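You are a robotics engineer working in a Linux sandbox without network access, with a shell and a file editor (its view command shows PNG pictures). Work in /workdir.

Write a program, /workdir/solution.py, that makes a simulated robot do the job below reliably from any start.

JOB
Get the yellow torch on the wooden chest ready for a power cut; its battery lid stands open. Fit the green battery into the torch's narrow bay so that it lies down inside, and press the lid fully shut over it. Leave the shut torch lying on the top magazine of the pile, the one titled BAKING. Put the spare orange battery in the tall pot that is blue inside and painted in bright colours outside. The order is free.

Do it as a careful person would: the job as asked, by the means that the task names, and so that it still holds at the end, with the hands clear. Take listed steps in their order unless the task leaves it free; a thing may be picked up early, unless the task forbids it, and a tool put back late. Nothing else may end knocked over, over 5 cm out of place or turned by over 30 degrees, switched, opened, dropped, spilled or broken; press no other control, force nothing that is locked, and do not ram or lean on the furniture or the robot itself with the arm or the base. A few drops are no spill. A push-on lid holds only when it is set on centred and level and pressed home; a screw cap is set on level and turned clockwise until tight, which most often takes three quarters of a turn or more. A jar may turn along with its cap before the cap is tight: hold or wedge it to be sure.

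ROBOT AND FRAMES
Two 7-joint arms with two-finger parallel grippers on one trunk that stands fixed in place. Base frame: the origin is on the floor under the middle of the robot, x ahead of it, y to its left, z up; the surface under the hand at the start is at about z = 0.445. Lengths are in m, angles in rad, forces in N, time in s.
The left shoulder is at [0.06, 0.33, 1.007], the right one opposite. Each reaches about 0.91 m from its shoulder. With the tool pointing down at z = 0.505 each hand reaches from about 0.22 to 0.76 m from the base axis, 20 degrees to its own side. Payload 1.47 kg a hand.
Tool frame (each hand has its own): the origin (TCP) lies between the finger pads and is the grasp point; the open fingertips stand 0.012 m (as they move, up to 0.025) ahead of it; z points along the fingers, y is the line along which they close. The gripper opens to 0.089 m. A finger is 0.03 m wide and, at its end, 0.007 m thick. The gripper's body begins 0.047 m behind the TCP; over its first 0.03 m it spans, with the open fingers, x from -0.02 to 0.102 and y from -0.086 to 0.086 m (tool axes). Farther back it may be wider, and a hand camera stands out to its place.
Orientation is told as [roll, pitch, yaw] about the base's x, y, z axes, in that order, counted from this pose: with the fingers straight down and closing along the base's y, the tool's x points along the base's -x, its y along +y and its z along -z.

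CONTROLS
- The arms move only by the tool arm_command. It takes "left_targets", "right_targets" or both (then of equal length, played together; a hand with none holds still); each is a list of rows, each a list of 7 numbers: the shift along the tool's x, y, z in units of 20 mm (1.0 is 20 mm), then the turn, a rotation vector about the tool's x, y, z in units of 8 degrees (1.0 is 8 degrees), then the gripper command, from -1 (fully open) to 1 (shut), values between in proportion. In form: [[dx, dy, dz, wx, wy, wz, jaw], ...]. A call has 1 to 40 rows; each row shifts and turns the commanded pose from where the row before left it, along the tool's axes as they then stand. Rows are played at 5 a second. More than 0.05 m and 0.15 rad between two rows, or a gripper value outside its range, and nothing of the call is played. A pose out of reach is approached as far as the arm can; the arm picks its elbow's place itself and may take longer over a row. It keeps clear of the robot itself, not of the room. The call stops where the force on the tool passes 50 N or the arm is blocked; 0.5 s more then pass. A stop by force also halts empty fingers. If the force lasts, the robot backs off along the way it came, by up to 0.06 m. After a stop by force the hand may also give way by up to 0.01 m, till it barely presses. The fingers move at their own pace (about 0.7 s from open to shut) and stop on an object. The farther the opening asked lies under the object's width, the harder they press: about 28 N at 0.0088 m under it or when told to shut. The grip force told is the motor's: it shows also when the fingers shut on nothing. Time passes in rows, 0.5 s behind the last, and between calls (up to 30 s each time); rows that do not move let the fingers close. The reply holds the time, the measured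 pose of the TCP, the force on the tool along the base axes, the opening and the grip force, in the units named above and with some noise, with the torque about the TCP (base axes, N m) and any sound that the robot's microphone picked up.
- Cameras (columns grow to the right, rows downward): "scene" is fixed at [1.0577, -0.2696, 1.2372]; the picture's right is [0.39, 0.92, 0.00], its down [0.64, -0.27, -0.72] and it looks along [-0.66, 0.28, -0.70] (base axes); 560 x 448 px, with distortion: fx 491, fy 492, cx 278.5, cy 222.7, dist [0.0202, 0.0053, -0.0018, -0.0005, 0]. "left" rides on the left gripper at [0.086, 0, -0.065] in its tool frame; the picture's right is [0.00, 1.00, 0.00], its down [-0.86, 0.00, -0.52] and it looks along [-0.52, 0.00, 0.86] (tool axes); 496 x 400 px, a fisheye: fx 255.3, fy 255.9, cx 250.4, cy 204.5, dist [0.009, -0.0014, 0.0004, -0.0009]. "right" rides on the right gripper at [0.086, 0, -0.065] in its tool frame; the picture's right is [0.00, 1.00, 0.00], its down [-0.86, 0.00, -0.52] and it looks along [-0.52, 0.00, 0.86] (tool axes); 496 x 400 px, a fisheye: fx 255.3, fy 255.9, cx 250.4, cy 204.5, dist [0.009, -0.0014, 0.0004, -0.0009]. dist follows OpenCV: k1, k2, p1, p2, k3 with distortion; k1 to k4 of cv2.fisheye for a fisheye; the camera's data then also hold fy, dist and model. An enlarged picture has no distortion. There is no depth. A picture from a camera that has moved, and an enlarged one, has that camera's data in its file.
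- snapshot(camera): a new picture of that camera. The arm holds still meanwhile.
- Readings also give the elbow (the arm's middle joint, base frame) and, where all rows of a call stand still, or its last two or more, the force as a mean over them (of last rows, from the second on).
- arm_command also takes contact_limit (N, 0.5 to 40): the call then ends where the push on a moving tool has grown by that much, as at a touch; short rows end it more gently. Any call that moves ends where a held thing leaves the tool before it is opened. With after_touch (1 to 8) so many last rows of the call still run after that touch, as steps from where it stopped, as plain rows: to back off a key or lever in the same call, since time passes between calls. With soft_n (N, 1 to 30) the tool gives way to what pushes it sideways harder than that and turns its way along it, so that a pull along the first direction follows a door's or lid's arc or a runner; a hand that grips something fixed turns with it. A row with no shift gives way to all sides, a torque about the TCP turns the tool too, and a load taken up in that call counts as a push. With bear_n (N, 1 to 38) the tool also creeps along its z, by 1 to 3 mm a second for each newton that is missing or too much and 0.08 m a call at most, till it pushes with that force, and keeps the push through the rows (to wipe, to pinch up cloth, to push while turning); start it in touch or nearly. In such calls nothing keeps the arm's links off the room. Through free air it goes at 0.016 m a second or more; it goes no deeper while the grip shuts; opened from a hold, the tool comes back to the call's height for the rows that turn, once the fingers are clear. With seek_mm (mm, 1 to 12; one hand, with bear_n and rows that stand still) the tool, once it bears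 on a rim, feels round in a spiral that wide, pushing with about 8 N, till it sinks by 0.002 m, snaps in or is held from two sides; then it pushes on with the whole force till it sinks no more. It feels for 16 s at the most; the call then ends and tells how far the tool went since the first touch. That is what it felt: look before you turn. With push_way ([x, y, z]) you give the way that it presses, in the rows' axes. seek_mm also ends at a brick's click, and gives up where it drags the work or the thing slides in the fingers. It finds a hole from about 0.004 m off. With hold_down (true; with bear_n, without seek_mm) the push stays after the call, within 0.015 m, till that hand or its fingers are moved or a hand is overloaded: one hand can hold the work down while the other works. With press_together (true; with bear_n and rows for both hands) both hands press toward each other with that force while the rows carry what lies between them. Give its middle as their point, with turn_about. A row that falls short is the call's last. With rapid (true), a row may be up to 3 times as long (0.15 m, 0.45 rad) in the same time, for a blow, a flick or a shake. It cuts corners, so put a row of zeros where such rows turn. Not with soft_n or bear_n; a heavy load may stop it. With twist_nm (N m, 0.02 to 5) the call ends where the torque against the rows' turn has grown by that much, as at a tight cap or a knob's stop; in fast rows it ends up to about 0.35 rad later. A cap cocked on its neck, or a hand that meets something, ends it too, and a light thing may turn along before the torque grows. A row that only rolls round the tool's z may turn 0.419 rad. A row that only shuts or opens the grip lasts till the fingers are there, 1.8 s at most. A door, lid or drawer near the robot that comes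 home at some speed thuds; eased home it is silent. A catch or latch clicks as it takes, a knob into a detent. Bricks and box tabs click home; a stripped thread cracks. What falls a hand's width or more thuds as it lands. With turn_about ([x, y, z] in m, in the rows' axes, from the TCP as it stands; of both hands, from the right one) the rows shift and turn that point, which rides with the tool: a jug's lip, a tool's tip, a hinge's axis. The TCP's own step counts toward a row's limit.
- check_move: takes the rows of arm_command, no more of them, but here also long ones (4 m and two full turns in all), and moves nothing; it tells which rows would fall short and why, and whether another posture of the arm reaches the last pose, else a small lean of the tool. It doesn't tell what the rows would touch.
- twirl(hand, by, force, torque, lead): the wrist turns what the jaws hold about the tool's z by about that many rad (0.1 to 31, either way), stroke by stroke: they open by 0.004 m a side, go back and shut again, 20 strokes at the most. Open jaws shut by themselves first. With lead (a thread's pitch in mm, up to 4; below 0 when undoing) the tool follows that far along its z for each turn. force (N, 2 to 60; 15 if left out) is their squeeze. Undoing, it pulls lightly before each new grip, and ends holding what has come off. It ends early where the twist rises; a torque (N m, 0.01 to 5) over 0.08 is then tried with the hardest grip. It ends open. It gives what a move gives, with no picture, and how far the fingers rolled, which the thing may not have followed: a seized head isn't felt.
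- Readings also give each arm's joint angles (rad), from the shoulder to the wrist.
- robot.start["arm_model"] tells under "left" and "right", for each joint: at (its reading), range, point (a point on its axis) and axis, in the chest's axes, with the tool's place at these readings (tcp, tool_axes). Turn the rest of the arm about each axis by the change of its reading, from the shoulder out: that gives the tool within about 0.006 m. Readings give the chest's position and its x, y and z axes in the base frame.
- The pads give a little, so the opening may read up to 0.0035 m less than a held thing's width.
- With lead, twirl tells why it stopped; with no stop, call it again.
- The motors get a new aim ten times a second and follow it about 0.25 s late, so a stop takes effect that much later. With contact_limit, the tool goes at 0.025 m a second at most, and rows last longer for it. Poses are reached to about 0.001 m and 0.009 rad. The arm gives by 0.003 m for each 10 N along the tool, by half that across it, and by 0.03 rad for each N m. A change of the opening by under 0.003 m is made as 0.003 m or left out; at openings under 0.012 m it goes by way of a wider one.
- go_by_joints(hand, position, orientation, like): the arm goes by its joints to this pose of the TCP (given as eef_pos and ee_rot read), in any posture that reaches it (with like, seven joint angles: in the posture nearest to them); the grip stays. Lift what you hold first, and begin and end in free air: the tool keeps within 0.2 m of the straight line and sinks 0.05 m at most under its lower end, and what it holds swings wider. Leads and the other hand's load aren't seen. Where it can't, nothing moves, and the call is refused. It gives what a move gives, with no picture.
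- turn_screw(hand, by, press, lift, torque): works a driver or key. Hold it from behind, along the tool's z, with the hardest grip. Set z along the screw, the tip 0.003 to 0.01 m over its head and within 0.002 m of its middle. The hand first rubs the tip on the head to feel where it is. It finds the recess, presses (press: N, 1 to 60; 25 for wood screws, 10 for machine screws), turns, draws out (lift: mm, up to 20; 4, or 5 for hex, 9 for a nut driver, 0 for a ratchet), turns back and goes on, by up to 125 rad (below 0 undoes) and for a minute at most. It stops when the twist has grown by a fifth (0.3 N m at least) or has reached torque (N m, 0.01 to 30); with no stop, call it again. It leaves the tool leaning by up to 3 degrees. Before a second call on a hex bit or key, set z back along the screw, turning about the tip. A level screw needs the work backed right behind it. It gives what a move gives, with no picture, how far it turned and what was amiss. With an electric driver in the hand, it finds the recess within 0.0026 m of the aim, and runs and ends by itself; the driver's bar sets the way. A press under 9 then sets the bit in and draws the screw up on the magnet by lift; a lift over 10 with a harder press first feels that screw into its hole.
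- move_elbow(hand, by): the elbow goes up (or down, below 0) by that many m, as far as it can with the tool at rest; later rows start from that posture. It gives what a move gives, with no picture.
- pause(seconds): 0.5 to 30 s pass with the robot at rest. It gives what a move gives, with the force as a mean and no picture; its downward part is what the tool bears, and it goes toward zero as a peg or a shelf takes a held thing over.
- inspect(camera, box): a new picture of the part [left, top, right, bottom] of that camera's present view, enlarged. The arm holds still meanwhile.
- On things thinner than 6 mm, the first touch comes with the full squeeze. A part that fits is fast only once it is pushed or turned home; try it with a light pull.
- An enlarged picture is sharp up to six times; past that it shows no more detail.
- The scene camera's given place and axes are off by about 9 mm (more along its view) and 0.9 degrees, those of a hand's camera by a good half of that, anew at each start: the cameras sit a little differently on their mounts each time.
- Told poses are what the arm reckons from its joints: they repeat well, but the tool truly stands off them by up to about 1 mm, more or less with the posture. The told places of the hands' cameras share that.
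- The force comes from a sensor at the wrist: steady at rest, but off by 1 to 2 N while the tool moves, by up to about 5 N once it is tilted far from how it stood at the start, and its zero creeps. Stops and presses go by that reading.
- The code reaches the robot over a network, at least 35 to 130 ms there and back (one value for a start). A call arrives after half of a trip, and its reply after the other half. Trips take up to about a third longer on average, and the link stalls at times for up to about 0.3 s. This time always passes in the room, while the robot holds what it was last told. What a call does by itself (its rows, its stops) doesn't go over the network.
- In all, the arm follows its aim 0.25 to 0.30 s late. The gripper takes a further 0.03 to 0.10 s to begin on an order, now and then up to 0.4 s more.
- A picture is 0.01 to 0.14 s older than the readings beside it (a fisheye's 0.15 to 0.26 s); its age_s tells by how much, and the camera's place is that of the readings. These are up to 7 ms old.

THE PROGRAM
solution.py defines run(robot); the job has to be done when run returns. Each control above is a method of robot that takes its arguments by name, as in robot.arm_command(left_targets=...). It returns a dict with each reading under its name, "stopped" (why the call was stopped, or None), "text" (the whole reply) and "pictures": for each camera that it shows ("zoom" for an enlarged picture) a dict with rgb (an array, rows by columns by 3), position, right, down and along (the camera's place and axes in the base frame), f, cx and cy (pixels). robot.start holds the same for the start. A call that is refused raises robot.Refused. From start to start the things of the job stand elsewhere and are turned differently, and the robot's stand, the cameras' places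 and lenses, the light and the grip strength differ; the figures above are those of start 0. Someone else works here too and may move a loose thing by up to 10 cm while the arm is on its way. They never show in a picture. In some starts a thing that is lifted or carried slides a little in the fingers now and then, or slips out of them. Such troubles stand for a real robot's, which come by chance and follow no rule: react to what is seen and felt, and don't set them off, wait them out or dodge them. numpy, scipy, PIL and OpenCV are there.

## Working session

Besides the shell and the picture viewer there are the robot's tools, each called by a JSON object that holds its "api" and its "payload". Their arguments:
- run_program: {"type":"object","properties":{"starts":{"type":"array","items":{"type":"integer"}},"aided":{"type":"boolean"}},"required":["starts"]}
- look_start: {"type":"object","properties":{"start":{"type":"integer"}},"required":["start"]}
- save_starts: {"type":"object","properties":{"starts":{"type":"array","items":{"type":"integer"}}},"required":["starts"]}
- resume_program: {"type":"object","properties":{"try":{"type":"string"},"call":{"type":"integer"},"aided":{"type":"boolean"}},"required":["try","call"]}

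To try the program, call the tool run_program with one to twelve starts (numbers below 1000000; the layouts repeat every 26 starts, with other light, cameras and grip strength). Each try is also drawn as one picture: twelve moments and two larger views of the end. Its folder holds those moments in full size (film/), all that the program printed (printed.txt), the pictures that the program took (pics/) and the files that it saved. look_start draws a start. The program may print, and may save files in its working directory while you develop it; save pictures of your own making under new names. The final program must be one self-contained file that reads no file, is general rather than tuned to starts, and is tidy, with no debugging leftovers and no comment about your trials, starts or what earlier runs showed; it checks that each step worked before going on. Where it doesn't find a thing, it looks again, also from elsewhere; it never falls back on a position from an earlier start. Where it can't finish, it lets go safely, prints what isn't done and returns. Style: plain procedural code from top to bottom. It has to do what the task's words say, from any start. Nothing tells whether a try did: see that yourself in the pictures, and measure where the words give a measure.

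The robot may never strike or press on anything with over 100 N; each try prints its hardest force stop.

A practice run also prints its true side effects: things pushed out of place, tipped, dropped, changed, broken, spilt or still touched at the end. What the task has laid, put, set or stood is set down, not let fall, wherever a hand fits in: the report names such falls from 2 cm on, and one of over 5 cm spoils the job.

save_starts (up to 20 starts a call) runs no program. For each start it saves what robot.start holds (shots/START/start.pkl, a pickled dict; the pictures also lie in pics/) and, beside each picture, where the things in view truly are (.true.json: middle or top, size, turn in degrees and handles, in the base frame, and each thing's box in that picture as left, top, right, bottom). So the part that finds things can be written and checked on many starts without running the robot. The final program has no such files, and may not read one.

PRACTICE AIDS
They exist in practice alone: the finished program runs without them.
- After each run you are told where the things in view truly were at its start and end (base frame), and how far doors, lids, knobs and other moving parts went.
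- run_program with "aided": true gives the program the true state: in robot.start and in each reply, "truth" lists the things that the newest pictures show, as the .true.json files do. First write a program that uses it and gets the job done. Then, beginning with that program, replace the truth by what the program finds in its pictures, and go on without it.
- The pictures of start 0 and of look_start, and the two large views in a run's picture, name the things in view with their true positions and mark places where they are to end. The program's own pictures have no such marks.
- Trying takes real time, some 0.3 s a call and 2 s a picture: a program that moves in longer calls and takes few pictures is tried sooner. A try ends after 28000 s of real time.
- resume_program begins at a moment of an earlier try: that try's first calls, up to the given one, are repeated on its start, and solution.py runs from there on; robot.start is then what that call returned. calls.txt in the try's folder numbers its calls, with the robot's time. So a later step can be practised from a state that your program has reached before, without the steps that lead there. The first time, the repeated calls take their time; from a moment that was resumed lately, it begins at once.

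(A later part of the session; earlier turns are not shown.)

View /workdir/runs/032_start18/film.png

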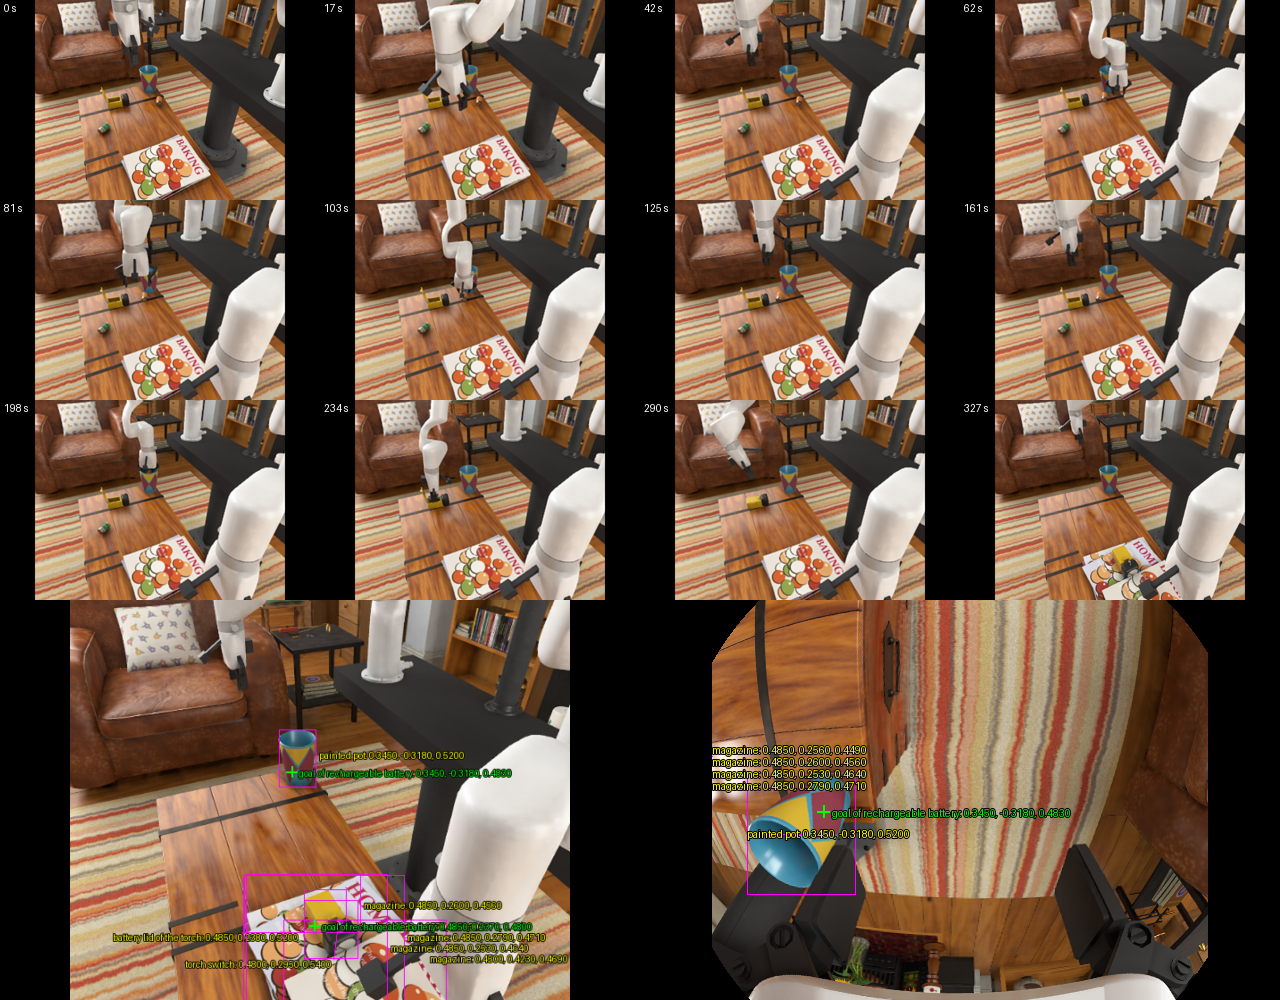

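```bash
cd /workdir; ls runs/032_start18/pics | tail -20; ls runs/032_start18/film; cat dev/p5_task.py
```

```text
199_zoom.json
199_zoom.png
202_right.json
202_right.png
203_zoom.json
203_zoom.png
213_right.json
213_right.png
214_zoom.json
214_zoom.png
224_right.json
224_right.png
233_right.json
233_right.png
246_right.json
246_right.png
249_right.json
249_right.png
266_right.json
266_right.png
00_0s.png
01_17s.png
02_42s.png
03_62s.png
04_81s.png
05_103s.png
06_125s.png
07_161s.png
08_198s.png
09_234s.png
10_290s.png
11_327s.png


# ---------------------------------------------------------------- carrying

def grip_widths(name, in_hand):
    """A thing's width between the fingers, and the opening with which they come down round it."""
    if name == 'torch':
        return 2 * BODY_HALF, 0.084
    by_the_ends = abs(np.sin(in_hand[3])) > 0.7
    return (2 * CELL_HALF, 0.080) if by_the_ends else (2 * CELL_RADIUS - 0.001, 0.050)


def grips_on(name, turns, lean=35):
    """Ways to take a thing, the most upright first: the thing's pose in the hand, and the hand's pose."""
    if name == 'torch':
        middle, pivot, room, shifts, lifts = 0.008, 0.025, 0.022, [0.0], [0.0, 0.015]
    else:
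        middle, pivot, room, shifts, lifts = 0.0, 0.0, 0.0135, [0.0, 0.009, -0.009], [0.0]
    pitches = [pitch for pitch in (0, 6, -6, 12, -12, 22, -22, 35, -35) if abs(pitch) <= lean]
    ways = lattice(turns, shifts, lifts, np.radians([0, 5, -5, 10, -10, 14, -14, 20, -20]), np.radians(pitches))
    effort = 0.3 * np.abs(np.sin(ways[:, 0])) + np.abs(ways[:, 1:]) @ [30.0, 15.0, 1.0, 1.1]
    grips = []
    for turn, shift, lift, roll, pitch in ways[np.argsort(effort, kind='stable')]:
        hand = np.array([middle, 0, pivot + lift, turn, 0, pitch])
        width = grip_widths(name, hand)[0]
        corner = (width / 2 + 0.009) * abs(np.sin(roll)) + 0.015 * abs(np.sin(pitch)) + shift * np.sin(pitch)
        depth = min(0.011 + pivot / 6, (room - corner) / np.cos(pitch))
        grip = chained(hand, [shift, 0, fingertip(width) - depth, 0, 0, 0])
        if depth > 0.004 + 0.6 * lift:
            grips.append((inverse(grip), chained(np.array([0, pivot * np.sin(roll), 0, 0, roll, 0]), grip)))
    return grips


def plan_carry(robot, name, hands, grips, end_poses, into=None):
    """A way to take a thing to one of the end poses that suit its grip: (hand, pose in the hand, grip, end)."""
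    checks = 0
    for margin in (0.012, 0.005):
        for (in_hand, grip), hand in product(grips, hands):
            points = hand_points(grip_widths(name, in_hand)[1])
            start = wound(hand, chained(things[name], grip))
            if checks > 20 or not workable(hand, start, points, [name], margin):
                continue
            if name == 'torch' and clearance(shaft(start), points_in(boxes_of('hand'))) < 0.005:
                continue
            ends = [wound(hand, end) for end in end_poses(in_hand)]
            ends.sort(key=lambda end: (abs(end[3] - easy_yaw(hand, end)) > 2.4, abs(end[3] - start[3])))
            end = next((end for end in ends if workable(hand, end, points, [name, into], margin)), None)
            if end is not None:
                checks += 1
                make_way(robot, hand)
                if can_follow(robot, hand, way_over(aim[hand], start) + way_over(start, end)):
                    return hand, in_hand, grip, end
    return None


def grasp(robot, hand, name, in_hand, pose):
    """Come down round a thing from just above, shut the fingers on it and lift it clear of its ground."""
    width = grip_widths(name, in_hand)[0]
    if feel_down(robot, hand, pose[2], 5.0) and aim[hand][2] > pose[2] + 0.003:
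        raise RuntimeError(f'the fingers met something beside the {name}')
    set_jaws(robot, hand, 0.0)
    if abs(now[hand + '_opening'] - width) > (0.011 if width > 0.05 else 0.006):
        raise RuntimeError(f'the fingers did not close on the {name}')
    things.pop(name, None)
    loads[hand] = (name, in_hand)
    move(robot, hand, at_height(pose, pose[2] + 0.025), 0.008)


def approach(robot, hand, name, grip, opening):
    """Look at a thing from high up and from close by, and come over a pose in its frame; that pose in the base's."""
    rise(robot, hand)
    jaws[hand] = OPEN
    travel(robot, hand, at_height(chained(things[name], grip), HIGH))
    confirm(look(robot, hand), name, 0.03)

    jaws[hand] = opening
    pose = chained(things[name], grip)
    if not workable(hand, pose, hand_points(opening), [name], 0.002):
        raise RuntimeError(f'the {name} needs another grip where it lies')
    move(robot, hand, at_height(pose, pose[2] + (0.085 if name == 'torch' else 0.06)))
    view = look(robot, hand)
    confirm(view, name, 0.01)
    if name != 'torch':
        close = enlarge(robot, hand, view, placed(things[name], outline(0.042, 0.03)))
        exact = fit_cell(close, things[name], [0.004, 0.004, 0.0005, 0.1, 0.0, 0.0])
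        if exact is None:
            raise RuntimeError(f'cannot make out the label of the {name} battery')
        things[name] = at_height(exact, things[name][2])

    pose = chained(things[name], grip)
    move(robot, hand, at_height(pose, aim[hand][2] - 0.015))
    return pose


def pick_up(robot, hand, name, in_hand, grip):
    grasp(robot, hand, name, in_hand, approach(robot, hand, name, grip, grip_widths(name, in_hand)[1]))


def raised(poses, points):
    """The poses, each lifted until the points clear everything there and at its neighbours."""
    heights = []
    for pose in poses:
        heights.append(pose[2])
        while heights[-1] < 0.75 and clearance([at_height(pose, heights[-1])], points) < 0.018:
            heights[-1] += 0.01
    return [at_height(pose, height) for pose, height in zip(poses, maximum_filter1d(heights, 3))]


def carry_low(robot, hand, end):
    """Carry the load to a pose, or as near over it as is free, by the lowest way, so that it cannot fall far."""
    name, in_hand = loads[hand]
    start = aim[hand]
    sagging = placed(in_hand - [0, 0, 0.006, 0, 0, 0], points_in(boxes_of(name)))
    points = np.vstack([hand_points(grip_widths(name, in_hand)[0]), sagging])
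    sideways = np.array([end[1] - start[1], start[0] - end[0], 0, 0, 0, 0])
    count = int(min(max(np.linalg.norm(sideways) / 0.016, abs(end[3] - start[3]) / 0.15), 32)) + 3
    ways = []
    for bend in (0.0, 0.25, -0.25, 0.5, -0.5):
        line = np.linspace(start, end, count) + np.outer(np.sin(np.linspace(0, np.pi, count)), bend * sideways)
        way = raised([at_height(pose, REST[name] + 0.025 - in_hand[2]) for pose in line], points)
        ways.append((np.mean(way, axis=0)[2] + 0.03 * abs(bend), way))
    for _, way in sorted(ways, key=lambda option: option[0]):
        way = [at_height(start, max(start[2], way[0][2])), *way[1:], at_height(end, max(end[2], way[-1][2]))]
        if can_follow(robot, hand, way):
            return follow(robot, hand, way, 0.025)
    return travel(robot, hand, end)


def let_go(robot, hand, opening):
    """Open the fingers and draw the hand straight up."""
    loads.pop(hand, None)
    set_jaws(robot, hand, opening)
    move(robot, hand, at_height(aim[hand], aim[hand][2] + 0.04), 0.01)
    rise(robot, hand)


def put_down(robot, hand, end):
    """Carry the load to where the hand's pose is end, lower it until it rests there and let go."""
    name, in_hand = loads[hand]
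    carry_low(robot, hand, at_height(end, end[2] + 0.025))
    if not feel_down(robot, hand, end[2] - 0.025, 6.0, 0.002):
        raise RuntimeError(f'nothing to set the {name} on')
    let_go(robot, hand, grip_widths(name, in_hand)[1])
    things[name] = chained(end, in_hand)


def turned(point, yaw=0.0):
    """Twelve level poses at a point, turned every way from a yaw on."""
    return [upright(point, yaw + turn) for turn in np.arange(12) * np.pi / 6]


def holding(goals, in_hand):
    """The hand's poses that bring a thing, held so, to each of the goals."""
    return [chained(goal, inverse(in_hand)) for goal in goals]


def free_spots(name, near):
    """Points of the chest's middle, nearest first, where a thing can lie well apart from all others."""
    spots = lattice(np.arange(0.38, 0.67, 0.02), np.arange(-0.26, 0.17, 0.02), [REST[name]])
    room = 0.11 if name == 'torch' else 0.075
    for spot in spots[np.argsort(np.linalg.norm(spots[:, :2] - near, axis=1))]:
        if clearance([upright(spot)], np.array([[0, 0, 0.02], [0, 0, 0.12]]), [name]) > room:
            yield spot


def pushes_on(name):
    """Ways to push a thing into the open with the shut fingers, the most upright first: the hand's poses."""
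    pose, body = things[name], points_in(boxes_of(name))
    lanes = []
    for heading, aside in lattice(np.arange(16) * np.pi / 8, [0.0, 0.012, -0.012]):
        lane = chained(upright([*pose[:2], TABLE + 0.014], heading), [0, aside, 0, 0, 0, 0])
        track = [pose + np.r_[step * turn_of(lane)[:, 0], 0, 0, 0] for step in np.linspace(0.01, 0.07, 4)]
        if clearance(track, 0.5 * body, [name]) > 0.002 and (np.abs(track[-1][:2] - MIDDLE) < ROOM).all():
            skin = within(lane, placed(pose, body))
            behind = skin[np.abs(skin[:, 1]) < 0.018, 0].min() - 0.023
            lanes.append((abs(aside) - clearance(track[-1:], body, [name]), lane, behind))
    tilts = sorted(lattice(*[np.radians(range(-45, 46, 15))] * 2), key=np.linalg.norm)
    for tilt, (_, lane, behind), turn in product(tilts, sorted(lanes, key=lambda option: option[0]), (0.0, np.pi)):
        tips = [chained(lane, [behind + step, 0, 0, turn, *tilt]) for step in np.linspace(0, 0.08, 4)]
        yield [chained(tip, [0, 0, fingertip(0.0), 0, 0, 0]) for tip in tips]


def push_clear(robot, name):
    """Push a thing that lies too close to something for the fingers into the open."""
    points = hand_points(0.0)
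    for poses, hand in product(pushes_on(name), ('right', 'left')):
        if not all(workable(hand, pose, points, [name] * bool(k), 0.004) for k, pose in enumerate(poses)):
            continue
        make_way(robot, hand)
        start = wound(hand, poses[0])
        end = np.r_[poses[-1][:3], start[3:]]
        if can_follow(robot, hand, way_over(aim[hand], start) + [end]):
            rise(robot, hand)
            jaws[hand] = 0.0
            travel(robot, hand, at_height(start, HIGH))
            if not feel_down(robot, hand, start[2], 5.0, 0.01):
                play(robot, hand, [end], 0.004, contact_limit=5.0)
            return rise(robot, hand)


def drags_on(name):
    """Ways to drag a thing lengthwise with the shut fingertips on its top: (hand, first pose, last pose)."""
    pose, body = things[name], points_in(boxes_of(name))
    top, stations = (0.049, [0.01, 0.04]) if name == 'torch' else (CELL_RADIUS, [0.0, 0.02, -0.02])
    for length, hand in product((0.08, -0.08, 0.13, -0.13), SIDE):
        shift = np.r_[length * turn_of(pose)[:, 0], 0, 0, 0]
        if bearing(hand, pose + shift)[0] > 0.71 or clearance([pose + shift], body + [0, 0, 0.002], [name]) < 0.02:
            continue
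        for lean, turn, station in product(np.radians([25, 38]), np.radians([90, -90, 180]), stations):
            touch = placed(pose, [station, 0, top])
            leaning = np.r_[touch, bearing(hand, touch)[1], 0, -lean]
            start = wound(hand, chained(leaning, [0.015 - 0.008 * abs(np.sin(turn)), 0, fingertip(0.0), turn, 0, 0]))
            if name != 'torch' or clearance(shaft(at_height(start, start[2] + 0.01)), hand_points(0.0)) > 0.004:
                yield hand, start, start + shift


def drag_in(robot, name):
    """Drag a thing nearer, with the fingertips on its top or in its empty bay; False if there is no way to."""
    for hand, start, end in drags_on(name):
        if not all(workable(hand, pose, hand_points(0.0), [name], 0.005) for pose in (start, end)):
            continue
        make_way(robot, hand)
        if can_follow(robot, hand, way_over(aim[hand], start) + [end]):
            touch = approach(robot, hand, name, relative(things[name], start), 0.03)
            set_jaws(robot, hand, 0.0)
            feel_down(robot, hand, touch[2] - 0.016, 3.0, 0.003)
            pressed = at_height(aim[hand], aim[hand][2] - 0.002)
            play(robot, hand, [pressed, pressed + end - start], 0.004, contact_limit=25.0)
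            rise(robot, hand)
            return True
    return False


def make_takeable(robot, name):
    """Shift a thing that no grip can take where it lies, or else the torch that is in the way."""
    far_out = min(bearing(hand, things[name])[0] for hand in SIDE) > 0.71
    if far_out and drag_in(robot, name):
        return
    to_torch = clearance([things[name]], points_in(boxes_of(name)), set(things) - {'torch'})
    if name != 'torch' and to_torch < (0.12 if far_out else 0.02):
        relay(robot, 'torch', partial(hands_at, margin=0.02))
    elif not over_pile(things[name][:3]):
        push_clear(robot, name)


def relay(robot, name, suits):
    """Move a thing to a free spot where it lies as suits the next step."""
    grips = grips_on(name, np.arange(0, 4, 2 if name == 'torch' else 1) * np.pi / 2, 22 if name == 'torch' else 35)
    spots = free_spots(name, MIDDLE if name == 'torch' else things[name][:2])
    choices = filter(None, ([goal for goal in turned(spot) if suits(goal)] for spot in spots))
    for goals in islice(choices, 0, 40, 8):
        plan = plan_carry(robot, name, ['right', 'left'], grips, partial(holding, goals))
        if plan:
            hand, in_hand, grip, end = plan
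            pick_up(robot, hand, name, in_hand, grip)
            return put_down(robot, hand, end)
    make_takeable(robot, name)
    raise RuntimeError(f'the {name} lay where the fingers could not take it')


def lay_down(robot, name, standing):
    """Take a battery that stands on end with a leaning hand, and lean the other way to lay it on the chest."""
    grips = [(in_hand, grip) for in_hand, grip in grips_on(name, [0.0]) if grip[5] < -0.5]
    goals = [goal for spot in islice(free_spots(name, standing[:2]), 0, 30, 10) for goal in turned(spot)]
    for yaw in np.radians([180, 135, 225, 90, 270, 45, 315, 0]):
        things[name] = standing + [0, 0, 0, yaw, 0, 0]
        plan = plan_carry(robot, name, ['right', 'left'], grips, partial(holding, goals))
        pose = things.pop(name)
        if plan:
            hand, in_hand, grip, end = plan
            start = wound(hand, chained(pose, grip))
            rise(robot, hand)
            jaws[hand] = 0.065
            travel(robot, hand, at_height(start, start[2] + 0.06))
            grasp(robot, hand, name, in_hand, start)
            return put_down(robot, hand, end)


def need(robot, *names):
    """Survey the chest, from more and more places, until the places of these things are known."""
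    missing = [name for name in names if name not in things]
    views = []
    for hand, shift in (('right', (0, 0, 0, 0)), ('left', (0, 0, 0, 0)),
                        ('right', (0.05, 0.1, -0.05, 0.4)), ('right', (-0.03, -0.1, -0.05, -0.3))):
        if missing:
            views += survey(robot, hand, shift)
            missing = note_things(missing, views)
    if not missing:
        return
    standing = standing_battery(views) if missing[-1] in BATTERIES else None
    if standing is None:
        raise RuntimeError('cannot see: ' + ', '.join(missing))
    lay_down(robot, missing[-1], standing)
    raise RuntimeError('a battery stood on end')


def fetch(robot, name, hands, grips, end_poses, into):
    """Pick a thing up for one of the end poses, first moving it to a better place if need be; (hand, end)."""
    plan = plan_carry(robot, name, hands, grips, end_poses, into)
    if plan is None:
        in_hand, grip = grips[0]
        points = hand_points(grip_widths(name, in_hand)[1])
        takers = [hand for hand in hands if any(in_reach(hand, end, 0.005) for end in end_poses(in_hand))] or hands
        relay(robot, name,
              lambda goal: any(workable(hand, chained(goal, grip), points, [name], 0.02) for hand in takers))
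        plan = plan_carry(robot, name, hands, grips, end_poses, into)
    if plan is None:
        raise RuntimeError(f'no way to take the {name}')
    hand, in_hand, grip, end = plan
    pick_up(robot, hand, name, in_hand, grip)
    return hand, end


# ---------------------------------------------------------------- the spare battery

def pot_holds_orange(robot, hand, yaw):
    """Look straight down into the pot for the orange label."""
    make_way(robot, hand)
    jaws[hand] = OPEN
    travel(robot, hand, chained(upright([*things['pot'][:2], HIGH], yaw), [0.06, 0, 0, 0, 0, 0]))
    view = look(robot, hand)
    confirm(view, 'pot', 0.02)
    floor = placed(at_height(things['pot'], TABLE + 0.03), lattice(*[np.linspace(-0.02, 0.02, 21)] * 2, [0.0]))
    red, _, blue = np.float32(sample(view['rgb'], view, floor[None])[0]).T
    return np.mean(red > 1.5 * blue + 10) > 0.08


def pot_orange(robot):
    """Lower the orange battery into the pot as far as the hand goes, and let it go there."""
    need(robot, 'pot')
    if 'orange' not in things and pot_holds_orange(robot, 'right', np.pi):
        return
    need(robot, 'orange')
    hand, end = fetch(robot, 'orange', ['right', 'left'], grips_on('orange', [0.0, np.pi]),
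                      lambda in_hand: turned([*things['pot'][:2], POT_TOP - 0.026]), 'pot')
    carry_low(robot, hand, at_height(end, HIGH + 0.01))
    confirm(look(robot, hand), 'pot', 0.02)
    move(robot, hand, upright([*things['pot'][:2], POT_TOP + 0.05], end[3]))
    if feel_down(robot, hand, end[2], 3.0) and aim[hand][2] > POT_TOP - 0.015:
        raise RuntimeError('the hand met the rim of the pot')
    let_go(robot, hand, 0.038)
    if not pot_holds_orange(robot, hand, end[3]):
        raise RuntimeError('the orange battery is not in the pot')


# ---------------------------------------------------------------- the torch

def over_bay(torch, height, station=BAY_MIDDLE):
    """The level pose at a station along the torch and a height over its underside."""
    return chained(torch, [station, 0, height, 0, 0, 0])


def lid_sweep(torch):
    """Hand poses in which the shut fingers sweep the lid from behind its open place to nearly shut."""
    edges = [on_lid(LID_OPEN, 0.056, 0.025)]
    edges += [on_lid(angle, 0.056, 0.008) for angle in np.radians(range(100, 15, -12))]
    return [chained(torch, upright(edge + [0.015, 0, fingertip(0.0)])) for edge in edges]


def hands_at(torch, margin):
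    """The hands that have reach and room to fit the battery and shut the lid with the torch lying so."""
    poses = [over_bay(torch, 0.055), lid_sweep(torch)[0], over_bay(torch, 0.07, 0.0)]
    points = hand_points(0.04)
    return [hand for hand in ('right', 'left')
            if all(workable(hand, pose, points, ['torch', 'green'], margin) for pose in poses)]


def come_over_torch(robot, margin=0.004):
    """Bring a hand over the torch, which is first moved if none can work on it; the hand and its view."""
    need(robot, 'torch')
    if not hands_at(things['torch'], margin):
        relay(robot, 'torch', partial(hands_at, margin=0.02))
    hand = hands_at(things['torch'], margin)[0]
    make_way(robot, hand)
    jaws[hand] = OPEN
    travel(robot, hand, at_height(over_bay(things['torch'], 0.0, 0.035), HIGH))
    view = look(robot, hand)
    confirm(view, 'torch', 0.02)
    return hand, view


def green_on_torch(robot, hand, view):
    """The green battery's pose in the torch's frame, from a view from above; None if it is not on the torch."""
    close = enlarge(robot, hand, view, placed(over_bay(things['torch'], RIM, 0.01), outline(0.06, 0.045)))
    top = placed(things['torch'], lattice(np.linspace(-0.05, 0.07, 49), np.linspace(-0.025, 0.025, 21), [RIM + 0.015]))
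    green = sample(close['maps']['green'], close, top[None])[0]
    if green.mean() < 0.03:
        things['torch'] = at_height(fit_bay(close, things['torch']), things['torch'][2])
        return None
    label = np.average(top, axis=0, weights=green) - [0, 0, 0.01]
    for turn, pitch in lattice(np.radians(sorted(range(-180, 180, 15), key=abs)), np.radians([0, 40, -40])):
        guess = chained(np.r_[label, things['torch'][3] + turn, 0, pitch], [-np.mean(STRIPES), 0, 0, 0, 0, 0])
        cell = fit_cell(close, guess, [0.004, 0.004, 0.012, 0.1, 0.0, 0.2])
        if cell is not None:
            return relative(things['torch'], cell)
    raise RuntimeError('cannot make out how the green battery lies on the torch')


def lies_true(cell):
    """Whether a battery with this pose in the torch's frame lies along the bay and level in its mouth or deeper."""
    off = np.abs(placed(cell, [[CELL_HALF, 0, 0], [-CELL_HALF, 0, 0]]) - [BAY_MIDDLE, 0, cell[2]]).max(axis=0)
    return (off < [CELL_HALF + 0.006, 0.006, 0.004]).all()


def lift_off_torch(robot, hand, cell):
    """Take the battery, lying askew with this pose in the torch's frame, by its upper end and lay it on the chest."""
    axis = turn_of(cell)[:, 0]
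    heading = np.arctan2(axis[1], axis[0])
    point = placed(cell, [np.clip(-0.05 * np.sin(cell[5]), -0.02, 0.02), 0, 0])
    pose = upright(point, (heading + np.pi / 4) % (np.pi / 2) - np.pi / 4)
    width, jaws[hand] = grip_widths('green', relative(pose, cell))
    pose[2] = max(point[2] - 0.011, RIM + 0.001) + fingertip(width)
    in_hand, pose = relative(pose, cell), chained(things['torch'], pose)
    move(robot, hand, at_height(pose, pose[2] + 0.06))
    now.update(robot.pause(seconds=0.6))
    empty = push_on(hand)
    grasp(robot, hand, 'green', in_hand, pose)
    now.update(robot.pause(seconds=0.6))
    if empty - push_on(hand) > 1.85:
        feel_down(robot, hand, pose[2], 6.0, 0.002)
        let_go(robot, hand, grip_widths('green', in_hand)[1])
        raise RuntimeError('the torch comes up with the battery')
    move(robot, hand, at_height(pose, pose[2] + 0.05), 0.008)
    clear_hands(robot)


def set_in_bay(robot):
    """Set the green battery, plus end to the hinge, into the mouth of the bay."""
    need(robot, 'green')
    mouth = RIM + CELL_RADIUS
    hand, _ = fetch(robot, 'green', hands_at(things['torch'], 0.004), grips_on('green', [0.0], 12),
                    lambda in_hand: holding([over_bay(things['torch'], mouth - 0.005)], in_hand), 'torch')
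    torch = things['torch']
    for go, height, last in ((carry_low, mouth + 0.09, 0.03), (move, mouth + 0.025, 0.002)):
        go(robot, hand, wound(hand, *holding([over_bay(torch, height)], loads[hand][1])))
        view = look(robot, hand)
        cell = chained(measured(hand), loads[hand][1])
        both = [placed(cell, points_in(boxes_of('green'))), placed(over_bay(torch, RIM, 0.0), outline(0.02, 0.03))]
        close = enlarge(robot, hand, view, np.vstack(both))
        torch = fit_bay(close, torch, last)
        cell = fit_cell(close, cell, [0.004, 0.001, 0.003, 0.01, 0.0, 0.08])
        if cell is None:
            raise RuntimeError('the green battery has shifted in the fingers')
        loads[hand] = ('green', relative(measured(hand), cell))
    things['torch'] = at_height(torch, things['torch'][2])

    station = BAY_MIDDLE
    for _ in range(4):
        above, inside = holding([over_bay(torch, mouth + step, station) for step in (0.004, -0.006)], loads[hand][1])
        settle(robot, hand, above)
        middle = over_bay(torch, RIM, station)[:3]
        force, torque = push_on(hand), torque_about(hand, middle)
        feel_down(robot, hand, max(inside[2], torch[2] + RIM + fingertip(2 * CELL_RADIUS)), 15.0, 0.002)
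        lever = (torque - torque_about(hand, middle)) @ turn_of(torch)[:, 1] / max(push_on(hand) - force, 7.0)
        if abs(lever) < 0.015:
            return let_go(robot, hand, 0.042)
        move(robot, hand, at_height(aim[hand], above[2]))
        station -= 0.0025 * np.sign(lever)
    raise RuntimeError('an end of the green battery keeps landing on the rim of the bay')


def press(robot, hand, station, height, is_home):
    """Press with the shut fingers on the torch, harder until is_home(gap); the gap left over the height expected."""
    target = over_bay(things['torch'], height + fingertip(0.0), station)
    set_jaws(robot, hand, 0.0)
    move(robot, hand, at_height(target, target[2] + 0.045))
    feel_down(robot, hand, target[2] - 0.004, 4.0, 0.003)
    for force in (20.0, 30.0, 40.0):
        feel_down(robot, hand, target[2] - 0.02, np.clip(force - push_on(hand), 2.0, 40.0), 0.0012)
        gap = measured(hand)[2] - target[2]
        if is_home(gap):
            break
    rise(robot, hand)
    return gap


def fit_green(robot):
    """Get the green battery into the bay and push it down until it lies on the bay's floor."""
    hand, view = come_over_torch(robot, 0.012)
    cell = green_on_torch(robot, hand, view)
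    if cell is None:
        set_in_bay(robot)
        hand, view = come_over_torch(robot)
        cell = green_on_torch(robot, hand, view)
    if cell is None:
        raise RuntimeError('the green battery is not in the bay')
    if not lies_true(cell):
        lift_off_torch(robot, hand, cell)
        raise RuntimeError('the green battery lay askew on the torch')
    if abs(press(robot, hand, BAY_MIDDLE, SEATED_TOP, lambda gap: gap < 0.001)) > 0.003:
        raise RuntimeError('the green battery does not go down into the bay')


def shut_lid(robot):
    """Sweep the lid down and press on its tab until it clicks."""
    hand, _ = come_over_torch(robot)
    sweep = [unwound(hand, pose) for pose in lid_sweep(things['torch'])]
    set_jaws(robot, hand, 0.0)
    follow(robot, hand, [at_height(sweep[0], aim[hand][2]), sweep[0]], 0.02)
    swept = play(robot, hand, sweep[1:], 0.005, contact_limit=12.0)
    rise(robot, hand)
    if not swept:
        raise RuntimeError('the lid does not come down')

    hand, _ = come_over_torch(robot)
    heard.clear()
    gap = press(robot, hand, 0.001, TAB_TOP, lambda gap: 'click' in heard)
    if 'click' not in heard and abs(gap) > 0.003:
        raise RuntimeError('the lid does not click shut')


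def lay_torch(robot):
    """Lay the shut torch on the middle of the top magazine; it crosses the edge end first, so that it cannot topple."""
    need(robot, 'pile', 'torch')
    pile = things['pile']
    edge = np.argmax(np.abs(within(pile, things['torch'][:3])[:2]) / PILE_HALF)
    hand, end = fetch(robot, 'torch', ['left', 'right'], grips_on('torch', [0.0, np.pi], 22),
                      partial(holding, turned(pile[:3], pile[3])[3 * edge::6]), 'pile')
    if not over_pile(aim[hand][:3]):
        line = np.linspace(aim[hand][:3], at_height(end, aim[hand][2])[:3], 20)
        carry_low(robot, hand, np.r_[line[over_pile(line, 0.10).argmax()], end[3:]])
    put_down(robot, hand, end)
    jaws[hand] = OPEN
    move(robot, hand, at_height(aim[hand], HIGH + 0.04))
    view = look(robot, hand)
    note_things(['pile'], [view])
    confirm(view, 'torch', 0.04)
    if not over_pile(things['torch'][:3], -0.06):
        raise RuntimeError('the torch is not on the middle of the magazine')


# ---------------------------------------------------------------- the job

def survey_chest(robot):
    """Learn how both hand cameras sit and where everything is."""
    note_things(REST, survey(robot, 'left') + survey(robot, 'right'))
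    need(robot, *REST)


def clear_hands(robot):
    """Set down what a hand still holds on a free spot, open the fingers and raise the hands."""
    for hand in SIDE:
        if hand in loads and push_on(hand) < 5.0:
            name, in_hand = loads[hand]
            lowest = placed(chained(aim[hand], in_hand), points_in(boxes_of(name)))[:, 2].min()
            height = TABLE + aim[hand][2] - lowest
            ends = (np.r_[spot[:2], height, aim[hand][3] + turn, aim[hand][4:]]
                    for spot in free_spots(name, aim[hand][:2]) for turn in (0.0, 0.8, -0.8))
            put_down(robot, hand, next((end for end in ends if workable(hand, end, hand_points(OPEN), [], 0.012)),
                                       at_height(aim[hand], height)))
        elif aim[hand][2] < HIGH - 0.03:
            let_go(robot, hand, jaws[hand] or np.clip(now[hand + '_opening'] + 0.02, 0.05, OPEN))


def park_hands(robot):
    clear_hands(robot)
    for hand in SIDE:
        park(robot, hand)


def take_stock(robot):
    """After a setback, free the hands and see anew where the loose things are."""
    park_hands(robot)
    before = {name: pose for name, pose in things.items() if name != 'pile'}
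    missing = note_things(before, survey(robot, 'right'))
    for name, pose in before.items():
        if name in missing and name in BATTERIES:
            del things[name]
        elif apart(pose, things[name]) < 0.02:
            things[name] = pose


def attempt(robot, step, tries=12):
    """Try a step until it works, taking stock after each setback; False if it never does."""
    for trial in range(tries):
        try:
            if trial or loads:
                take_stock(robot)
            step(robot)
            return True
        except (RuntimeError, robot.Refused) as setback:
            print(f'{step.__name__}: {setback}')
    return False


def run(robot):
    for state in (mounts, loads, things, done, heard):
        state.clear()
    now.update(robot.start)
    for hand in SIDE:
        aim[hand], jaws[hand] = measured(hand), OPEN

    attempt(robot, survey_chest, 3)
    if len(mounts) == len(SIDE):
        if attempt(robot, pot_orange):
            done.add('orange')
        for part, step in (('green', fit_green), ('lid', shut_lid), ('torch', lay_torch)):
            if not attempt(robot, step):
                break
            done.add(part)
    attempt(robot, park_hands, 3)

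    left_over = [text for part, text in PARTS.items() if part not in done]
    print('Not done: ' + '; '.join(left_over) if left_over else 'The job is done.')
```

```bash
cd /workdir; python - <<'E'
from PIL import Image
import json
fs=['246_right','249_right','266_right']
ims=[Image.open(f'runs/032_start18/pics/{f}.png') for f in fs]
W=sum(i.width for i in ims)
m=Image.new('RGB',(W,400)); x=0
for i in ims: m.paste(i,(x,0)); x+=i.width
m.save('dev/m1.png')
print(open('runs/032_start18/pics/249_right.json').read()[:600])
E
cat dev/p3_room.py; cat dev/wrap.py
```

```text
{"position": [0.5226, -0.2498, 0.6568], "right": [0.0803, 0.9823, 0.1691], "down": [0.9816, -0.1075, 0.1579], "along": [0.1732, 0.1533, -0.9729], "f": 255.3, "cx": 250.4, "cy": 204.5, "fy": 255.9, "dist": [0.009, -0.0014, 0.0004, -0.0009], "model": "fisheye", "age_s": 0.2}


# ---------------------------------------------------------------- room for the hand

def fingertip(opening):
    """How far the fingertips stand ahead of the TCP."""
    return np.sqrt(0.055 ** 2 - (opening / 2 - 0.009) ** 2) - 0.030


def finger_boxes(opening):
    """Lowest and highest corners of the fingers and their links, in the hand's frame."""
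    half = opening / 2
    parts = ((-fingertip(opening), 0.010, half + 0.010), (0.010, 0.030, half + 0.033),
             (0.030, 0.080, 0.054 + 0.82 * half))
    return [((-0.015, min(side * half, side * outer), low), (0.015, max(side * half, side * outer), high))
            for side in (-1, 1) for low, high, outer in parts]


def boxes_of(name):
    """Lowest and highest corners of a thing's parts in its own frame; the part that is gripped comes first."""
    if name == 'hand':
        return [((-0.028, -0.053, 0.047), (0.028, 0.053, 0.070)), ((-0.040, -0.053, 0.070), (0.040, 0.053, 0.150)),
                ((0.030, -0.020, 0.085), (0.060, 0.020, 0.125)), ((-0.116, -0.022, 0.053), (-0.030, 0.022, 0.100))]
    if name == 'pile':
        return [((-0.157, -0.122, -PILE_HEIGHT), (0.157, 0.122, 0.0))]
    if name == 'torch':
        lid = [((0.057, -BODY_HALF, RIM), (0.074, BODY_HALF, 0.095)),
               ((0.067, -BODY_HALF, 0.095), (0.086, BODY_HALF, 0.125))]
        return [((-0.021, -BODY_HALF, 0.0), (0.061, BODY_HALF, 0.049)), ((-0.062, -0.031, 0.0), (-0.021, 0.031, 0.056)),
                ((-0.046, -0.007, 0.056), (-0.030, 0.007, 0.074))] + lid * ('lid' not in done)
    return [((-CELL_HALF, -CELL_RADIUS, -CELL_RADIUS), (CELL_HALF, CELL_RADIUS, CELL_RADIUS))]


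def points_in(boxes):
    """Points about a centimetre apart that fill the boxes."""
    return np.vstack([lattice(*(np.linspace(a, b, int((b - a) / 0.014) + 2) for a, b in zip(*box))) for box in boxes])


def hand_points(opening):
    """Points that fill the hand, in its own frame."""
    return points_in(finger_boxes(opening) + boxes_of('hand'))


def clearance(poses, points, without=()):
    """How near the points come, at any of the poses, to the robot's trunk or to a thing; 0 if under the chest's top."""
    points = np.vstack([placed(pose, points) for pose in poses])
    nearest = points[:, 0].min() - 0.15 if points[:, 2].min() > TABLE - 0.004 else 0.0
    for name, pose in things.items():
        if name in without:
            continue
        local = within(pose, points)
        if name == 'pot':
            wall = np.hypot(local[:, 0], local[:, 1]) - POT_RADIUS - POT_TAPER * np.minimum(local[:, 2], 0)
            outside = [np.stack([wall, local[:, 2]], axis=1)]
        else:
            outside = [np.maximum(low - local, local - high) for low, high in np.array(boxes_of(name))]
        for beyond in outside:
            nearest = min(nearest, np.linalg.norm(np.maximum(beyond, 0), axis=1).min())
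    return nearest


def bearing(hand, point):
    """How far out a point lies from a hand's shoulder, seen from above, and in which direction."""
    x, y, _ = point[:3] - SHOULDER[hand]
    return np.hypot(x, y), np.arctan2(y, x)


def in_reach(hand, pose, margin):
    """Whether the wrist lies within the arm's length of the shoulder at that pose."""
    x, y, z = within(pose, SHOULDER[hand])
    return np.hypot(np.hypot(x, y) - 0.076, z - 0.247) < 0.646 - margin / 2


def easy_yaw(hand, pose):
    """The yaw at which the wrist, at that place, has most room to turn either way."""
    return bearing(hand, pose)[1] + SIDE[hand] * (np.pi - 0.3)


def wound(hand, pose):
    """The pose with its yaw wound to within the wrist's range."""
    return np.r_[pose[:3], nearest_turn(pose[3], easy_yaw(hand, pose)), pose[4:]]


def shaft(pose):
    """Poses on the way straight down to a pose."""
    return [at_height(pose, height) for height in np.arange(pose[2], POT_TOP, 0.025)] or [pose]


def workable(hand, pose, points, without, margin):
    """Whether a hand reaches a pose and can come down to it without touching anything."""
    return in_reach(hand, pose, margin) and clearance(shaft(pose), points, without) > margin


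# ---------------------------------------------------------------- moving

def measured(hand):
    """The hand's pose as read, with its yaw wound as the wrist stands."""
    pose = np.r_[now[hand + '_eef_pos'], Rotation.from_euler('xyz', now[hand + '_ee_rot']).as_euler('ZXY')]
    twist = SIDE[hand] * now[hand + '_joint angles'][6]
    pose[3] = wound(hand, pose - [0, 0, 0, twist, 0, 0])[3] + twist
    return pose


def push_on(hand):
    """The upward force on the hand."""
    return now[hand + '_ft_force'][2]


def torque_about(hand, point):
    """The torque on the hand about a point."""
    return now[hand + '_ft_torque'] - np.cross(point - measured(hand)[:3], now[hand + '_ft_force'])


def rows_through(hand, poses, step, turn):
    """Rows that lead from the hand's aim through the poses in straight lines."""
    rows, flip = [], np.array([-1, 1, -1])
    for start, end in zip([aim[hand]] + poses, poses):
        count = int(max(np.linalg.norm(end[:3] - start[:3]) / step, np.linalg.norm(end[3:] - start[3:]) / turn)) + 1
        stops = np.linspace(start, end, count + 1)
        for here, there in zip(stops, stops[1:]):
            spin = Rotation.from_matrix(turn_of(here).T @ turn_of(there)).as_rotvec()
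            rows.append([*(flip * within(here, there[:3]) / 0.02).tolist(), *(flip * spin / np.radians(8)).tolist(),
                         float(1 - 2 * jaws[hand] / OPEN)])
    return rows


def can_follow(robot, hand, poses):
    try:
        return 'every row' in robot.check_move(**{hand + '_targets': rows_through(hand, poses, 1.0, 1.5)})['text']
    except robot.Refused:
        return False


def play(robot, hand, poses, step, **options):
    """Send the hand through the poses; False if it was stopped on the way."""
    rows = rows_through(hand, poses, step, 0.13)
    for first in range(0, len(rows), 40):
        now.update(robot.arm_command(**{hand + '_targets': rows[first:first + 40]}, **options))
        if 'click' in now['text']:
            heard.add('click')
        if now['stopped']:
            aim[hand] = measured(hand)
            return False
    aim[hand] = poses[-1]
    return True


def unwound(hand, pose):
    """The pose with its yaw wound nearest to the hand's present one."""
    return np.r_[pose[:3], nearest_turn(pose[3], aim[hand][3]), pose[4:]]


def check_load(hand):
    """Give up the step if what the hand held is no longer between its fingers."""
    if hand in loads and now[hand + '_opening'] < 0.024:
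        name = loads.pop(hand)[0]
        raise RuntimeError(f'the {name} slipped out of the fingers')


def check_arrival(hand):
    """Give up the step if the hand is not where it was sent."""
    miss = apart(aim[hand], measured(hand))
    if miss > 0.002:
        aim[hand] = measured(hand)
    if miss > 0.012:
        raise RuntimeError(f'the {hand} hand fell short')


def follow(robot, hand, poses, step=0.04):
    """Move through free air."""
    arrived = play(robot, hand, poses, step)
    if not arrived:
        reason = now['stopped']
        now.update(robot.pause(seconds=1.0))
    check_load(hand)
    if not arrived:
        raise RuntimeError(f'the {hand} hand was stopped: {reason}')
    check_arrival(hand)


def move(robot, hand, pose, step=0.04):
    follow(robot, hand, [unwound(hand, pose)], step)


def settle(robot, hand, pose):
    """Move to a pose and take out what the arm lags behind it."""
    move(robot, hand, pose, 0.02)
    for _ in range(2):
        lag = np.r_[pose[:3] - measured(hand)[:3], 0, 0, 0]
        if np.linalg.norm(lag[:2]) > 0.0006:
            play(robot, hand, [aim[hand] + lag], 0.02)


def feel_down(robot, hand, height, force, step=0.004):
    """Lower the hand towards a height; True if it met that force on the way."""
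    arrived = play(robot, hand, [at_height(aim[hand], height)], step, contact_limit=force)
    if not arrived and hand in loads:
        now.update(robot.pause(seconds=0.6))
    check_load(hand)
    return not arrived


def set_jaws(robot, hand, opening):
    jaws[hand] = opening
    play(robot, hand, [aim[hand]], 0.01)


def rise(robot, hand, height=HIGH):
    if aim[hand][2] < height:
        move(robot, hand, at_height(aim[hand], height))


def way_over(start, end):
    """Poses that lead up from one pose, over everything and down to another."""
    return [at_height(start, max(start[2], HIGH)), at_height(end, max(end[2], HIGH)), end]


def travel(robot, hand, pose):
    """Go to a pose by a way that leads over everything."""
    start, end, pose = way_over(aim[hand], wound(hand, pose))
    middle = np.r_[0.48, 0.1 * SIDE[hand], 0.75, (start[3] + end[3]) / 2, 0.0, 0.0]
    for way in ([start, end, pose], [start, middle, end, pose]):
        if can_follow(robot, hand, way):
            return follow(robot, hand, way)
    raise RuntimeError(f'the {hand} hand finds no way')


def on_side(hand, place):
    """A level pose (x, y, z, yaw) of the left hand, mirrored for the right one."""
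    return upright(place[:3], place[3]) * [1, SIDE[hand], 1, SIDE[hand], 1, 1]


def park(robot, hand):
    """Take an empty hand aside, and its arm back into an easy posture."""
    pose = on_side(hand, PARK)
    if apart(aim[hand], pose) < 0.02:
        return
    if aim[hand][2] < pose[2]:
        play(robot, hand, [at_height(aim[hand], pose[2])], 0.04)
    try:
        now.update(robot.go_by_joints(hand=hand, position=pose[:3].tolist(), orientation=[0, 0, pose[3]], like=POSTURE))
        aim[hand] = pose
    except robot.Refused:
        aim[hand] = measured(hand)
        travel(robot, hand, pose)
    check_arrival(hand)


def make_way(robot, hand):
    """Park the other hand."""
    park(robot, 'left' if hand == 'right' else 'right')


# ================= DEV WRAPPER =================
import time as _time, pickle as _pickle, traceback as _tb
_F = open('log.txt', 'w')
_T = {}
_VIEWS = []; _CONF = []
_STOP = globals().get('_STOP')
def _log(*a):
    print('%6.1f' % now.get('clock', 0), *a, file=_F, flush=True)
def _f(p): return '[' + ' '.join('%.1f' % (v * 1000) for v in p[:3]) + ' | ' + ' '.join('%.1f' % np.degrees(v) for v in p[3:]) + ']'
def _truth(name, pose):
    key = {'pile': 'magazine', 'pot': 'painted pot', 'torch': 'torch'}.get(name, 'rechargeable battery')
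    c = [t for t in _T.get('all', []) if t['name'] == key]
    if not c: return ''
    t = max(c, key=lambda t: t['centre'][2]) if name == 'pile' else min(c, key=lambda t: np.linalg.norm(pose[:2] - t['centre'][:2]))
    a = np.radians(t['yaw'] + 90); d = pose[:3] - t['centre']
    z = d[2] + (0.028 if name == 'torch' else 0)
    return 'err(%.1f %.1f %.1f | %.1f) tilt %s' % (d[:2] @ [np.cos(a), np.sin(a)] * 1e3, d[:2] @ [-np.sin(a), np.cos(a)] * 1e3, z * 1e3, np.degrees(nearest_turn(pose[3] - a, 0)), t.get('tilt'))
def _state():
    o = []
    for t in _T.get('all', []):
        if t['name'] in ('torch', 'rechargeable battery', 'painted pot'): o.append('%s%s/%s/%s' % (t['name'][0], t['centre'], t['yaw'], t.get('tilt')))
        if t['name'].startswith('battery lid'): o.append('lid %s' % t['now'])
    return ' '.join(o)
class _Robot:
    def __init__(s, r): s.r = r; s.start = r.start; s.Refused = r.Refused; s.n = 0
    def __getattr__(s, k):
        f = getattr(s.r, k)
        def call(**kw):
            s.n += 1
            try: r = f(**kw)
            except s.r.Refused as e:
                _log('REFUSED', k, e); raise
            if 'truth' in r and k in ('snapshot', 'inspect'):
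                _T['all'] = r['truth']
                if k == 'snapshot': _log('   #%d truth' % s.n, _state())
            if k in ('snapshot', 'inspect') and 'truth' not in r: _log('   #%d' % s.n, k)
            if k == 'check_move' and 'every row' not in r['text']: _log('   #%d check:' % s.n, r['text'][:300].replace('\n', ' '))
            if k == 'go_by_joints':
                h = kw['hand']; now.update(r); _log('   #%d joints %s' % (s.n, h[0]), _f(measured(h)), 'q(%s)' % ','.join('%.0f' % v for v in np.degrees(r[h + '_joint angles'])), r['stopped'])
            if k == 'arm_command':
                h = 'left' if 'left_targets' in kw else 'right'
                now.update(r)
                heard = [l for l in r['text'].split('\n') if 'heard' in l]
                _log('   #%d %s n%d' % (s.n, h[0], len(kw[h + '_targets'])), _f(measured(h)), 'F', r[h + '_ft_force'], 'w', r[h + '_opening'], 'q(%s)' % ','.join('%.0f' % v for v in np.degrees(r[h + '_joint angles'])), str(r['stopped'] or '')[:300 if 'passed its' in str(r['stopped']) else 90], *heard)
            return r
        return call
def _wrap(name, after):
    f = globals()[name]
    def g(*a, **k):
        t = _time.process_time(); r = f(*a, **k); after(r, _time.process_time() - t, *a, **k); return r
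    g.__name__ = name
    globals()[name] = g
_wrap('search', lambda r, t, name, views: (r[1] > 0.5 or len(views) > 1) and _log('  search', name, len(views), '%.2f' % r[1], _f(r[0]), _truth(name, r[0]), '%.1fs' % t))
_wrap('fit_edges', lambda r, t, view, edges, guess, *a: np.mean(r[1]) > .5 and _log('  fit', edges[0][0], '%.2f' % np.mean(r[1]), '%.2f' % r[1][0], _f(r[0]), 'change', _f(relative(guess, r[0])), _truth('green' if edges[0][0] == 'pale' else 'torch', r[0])))
_wrap('find_mount', lambda r, t, *a: _log('  mount', _f(r[0]), r[1]))
_wrap('plan_carry', lambda r, t, robot, name, *a, **k: _log('  plan', name, r and (r[0], _f(r[2]), 'end', _f(r[3])), '%.1fs' % t))
def _keep(r, t, robot, hand, *a):
    _VIEWS.append(dict(cam={k: v for k, v in r.items() if k not in ('maps', 'stacks')}, hand=hand, pose=measured(hand), truth=_T.get('all'), things=dict(things), loads=dict(loads), call=robot.n, clock=now['clock'], done=set(done)))
_wrap('look', _keep); _wrap('enlarge', _keep)
def _keep2(r, t, robot, hand, *a):
    for i, v in enumerate(r): _VIEWS.append(dict(cam={k: x for k, x in v.items() if k not in ('maps', 'stacks')}, hand=hand, pose=upright(v['position'] + 9), truth=_T.get('all'), things=dict(things), loads={}, call=robot.n + i / 10, clock=now['clock'], done=set(done)))
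_wrap('survey', _keep2)
_print = print
def _step(name):
    f = globals()[name]
    def g(*a, **k):
        _log('==', name, *[x for x in a[1:3] if isinstance(x, str)])
        try: return f(*a, **k)
        except RuntimeError as e:
            _log('!!', name, e); raise
    g.__name__ = name
    globals()[name] = g
for _n in _STEPS: _step(_n)
_run = run
def run(robot):
    try: _run(_Robot(robot))
    finally: _pickle.dump(dict(views=_VIEWS, mounts=dict(mounts)), open('views.pkl', 'wb'))
```

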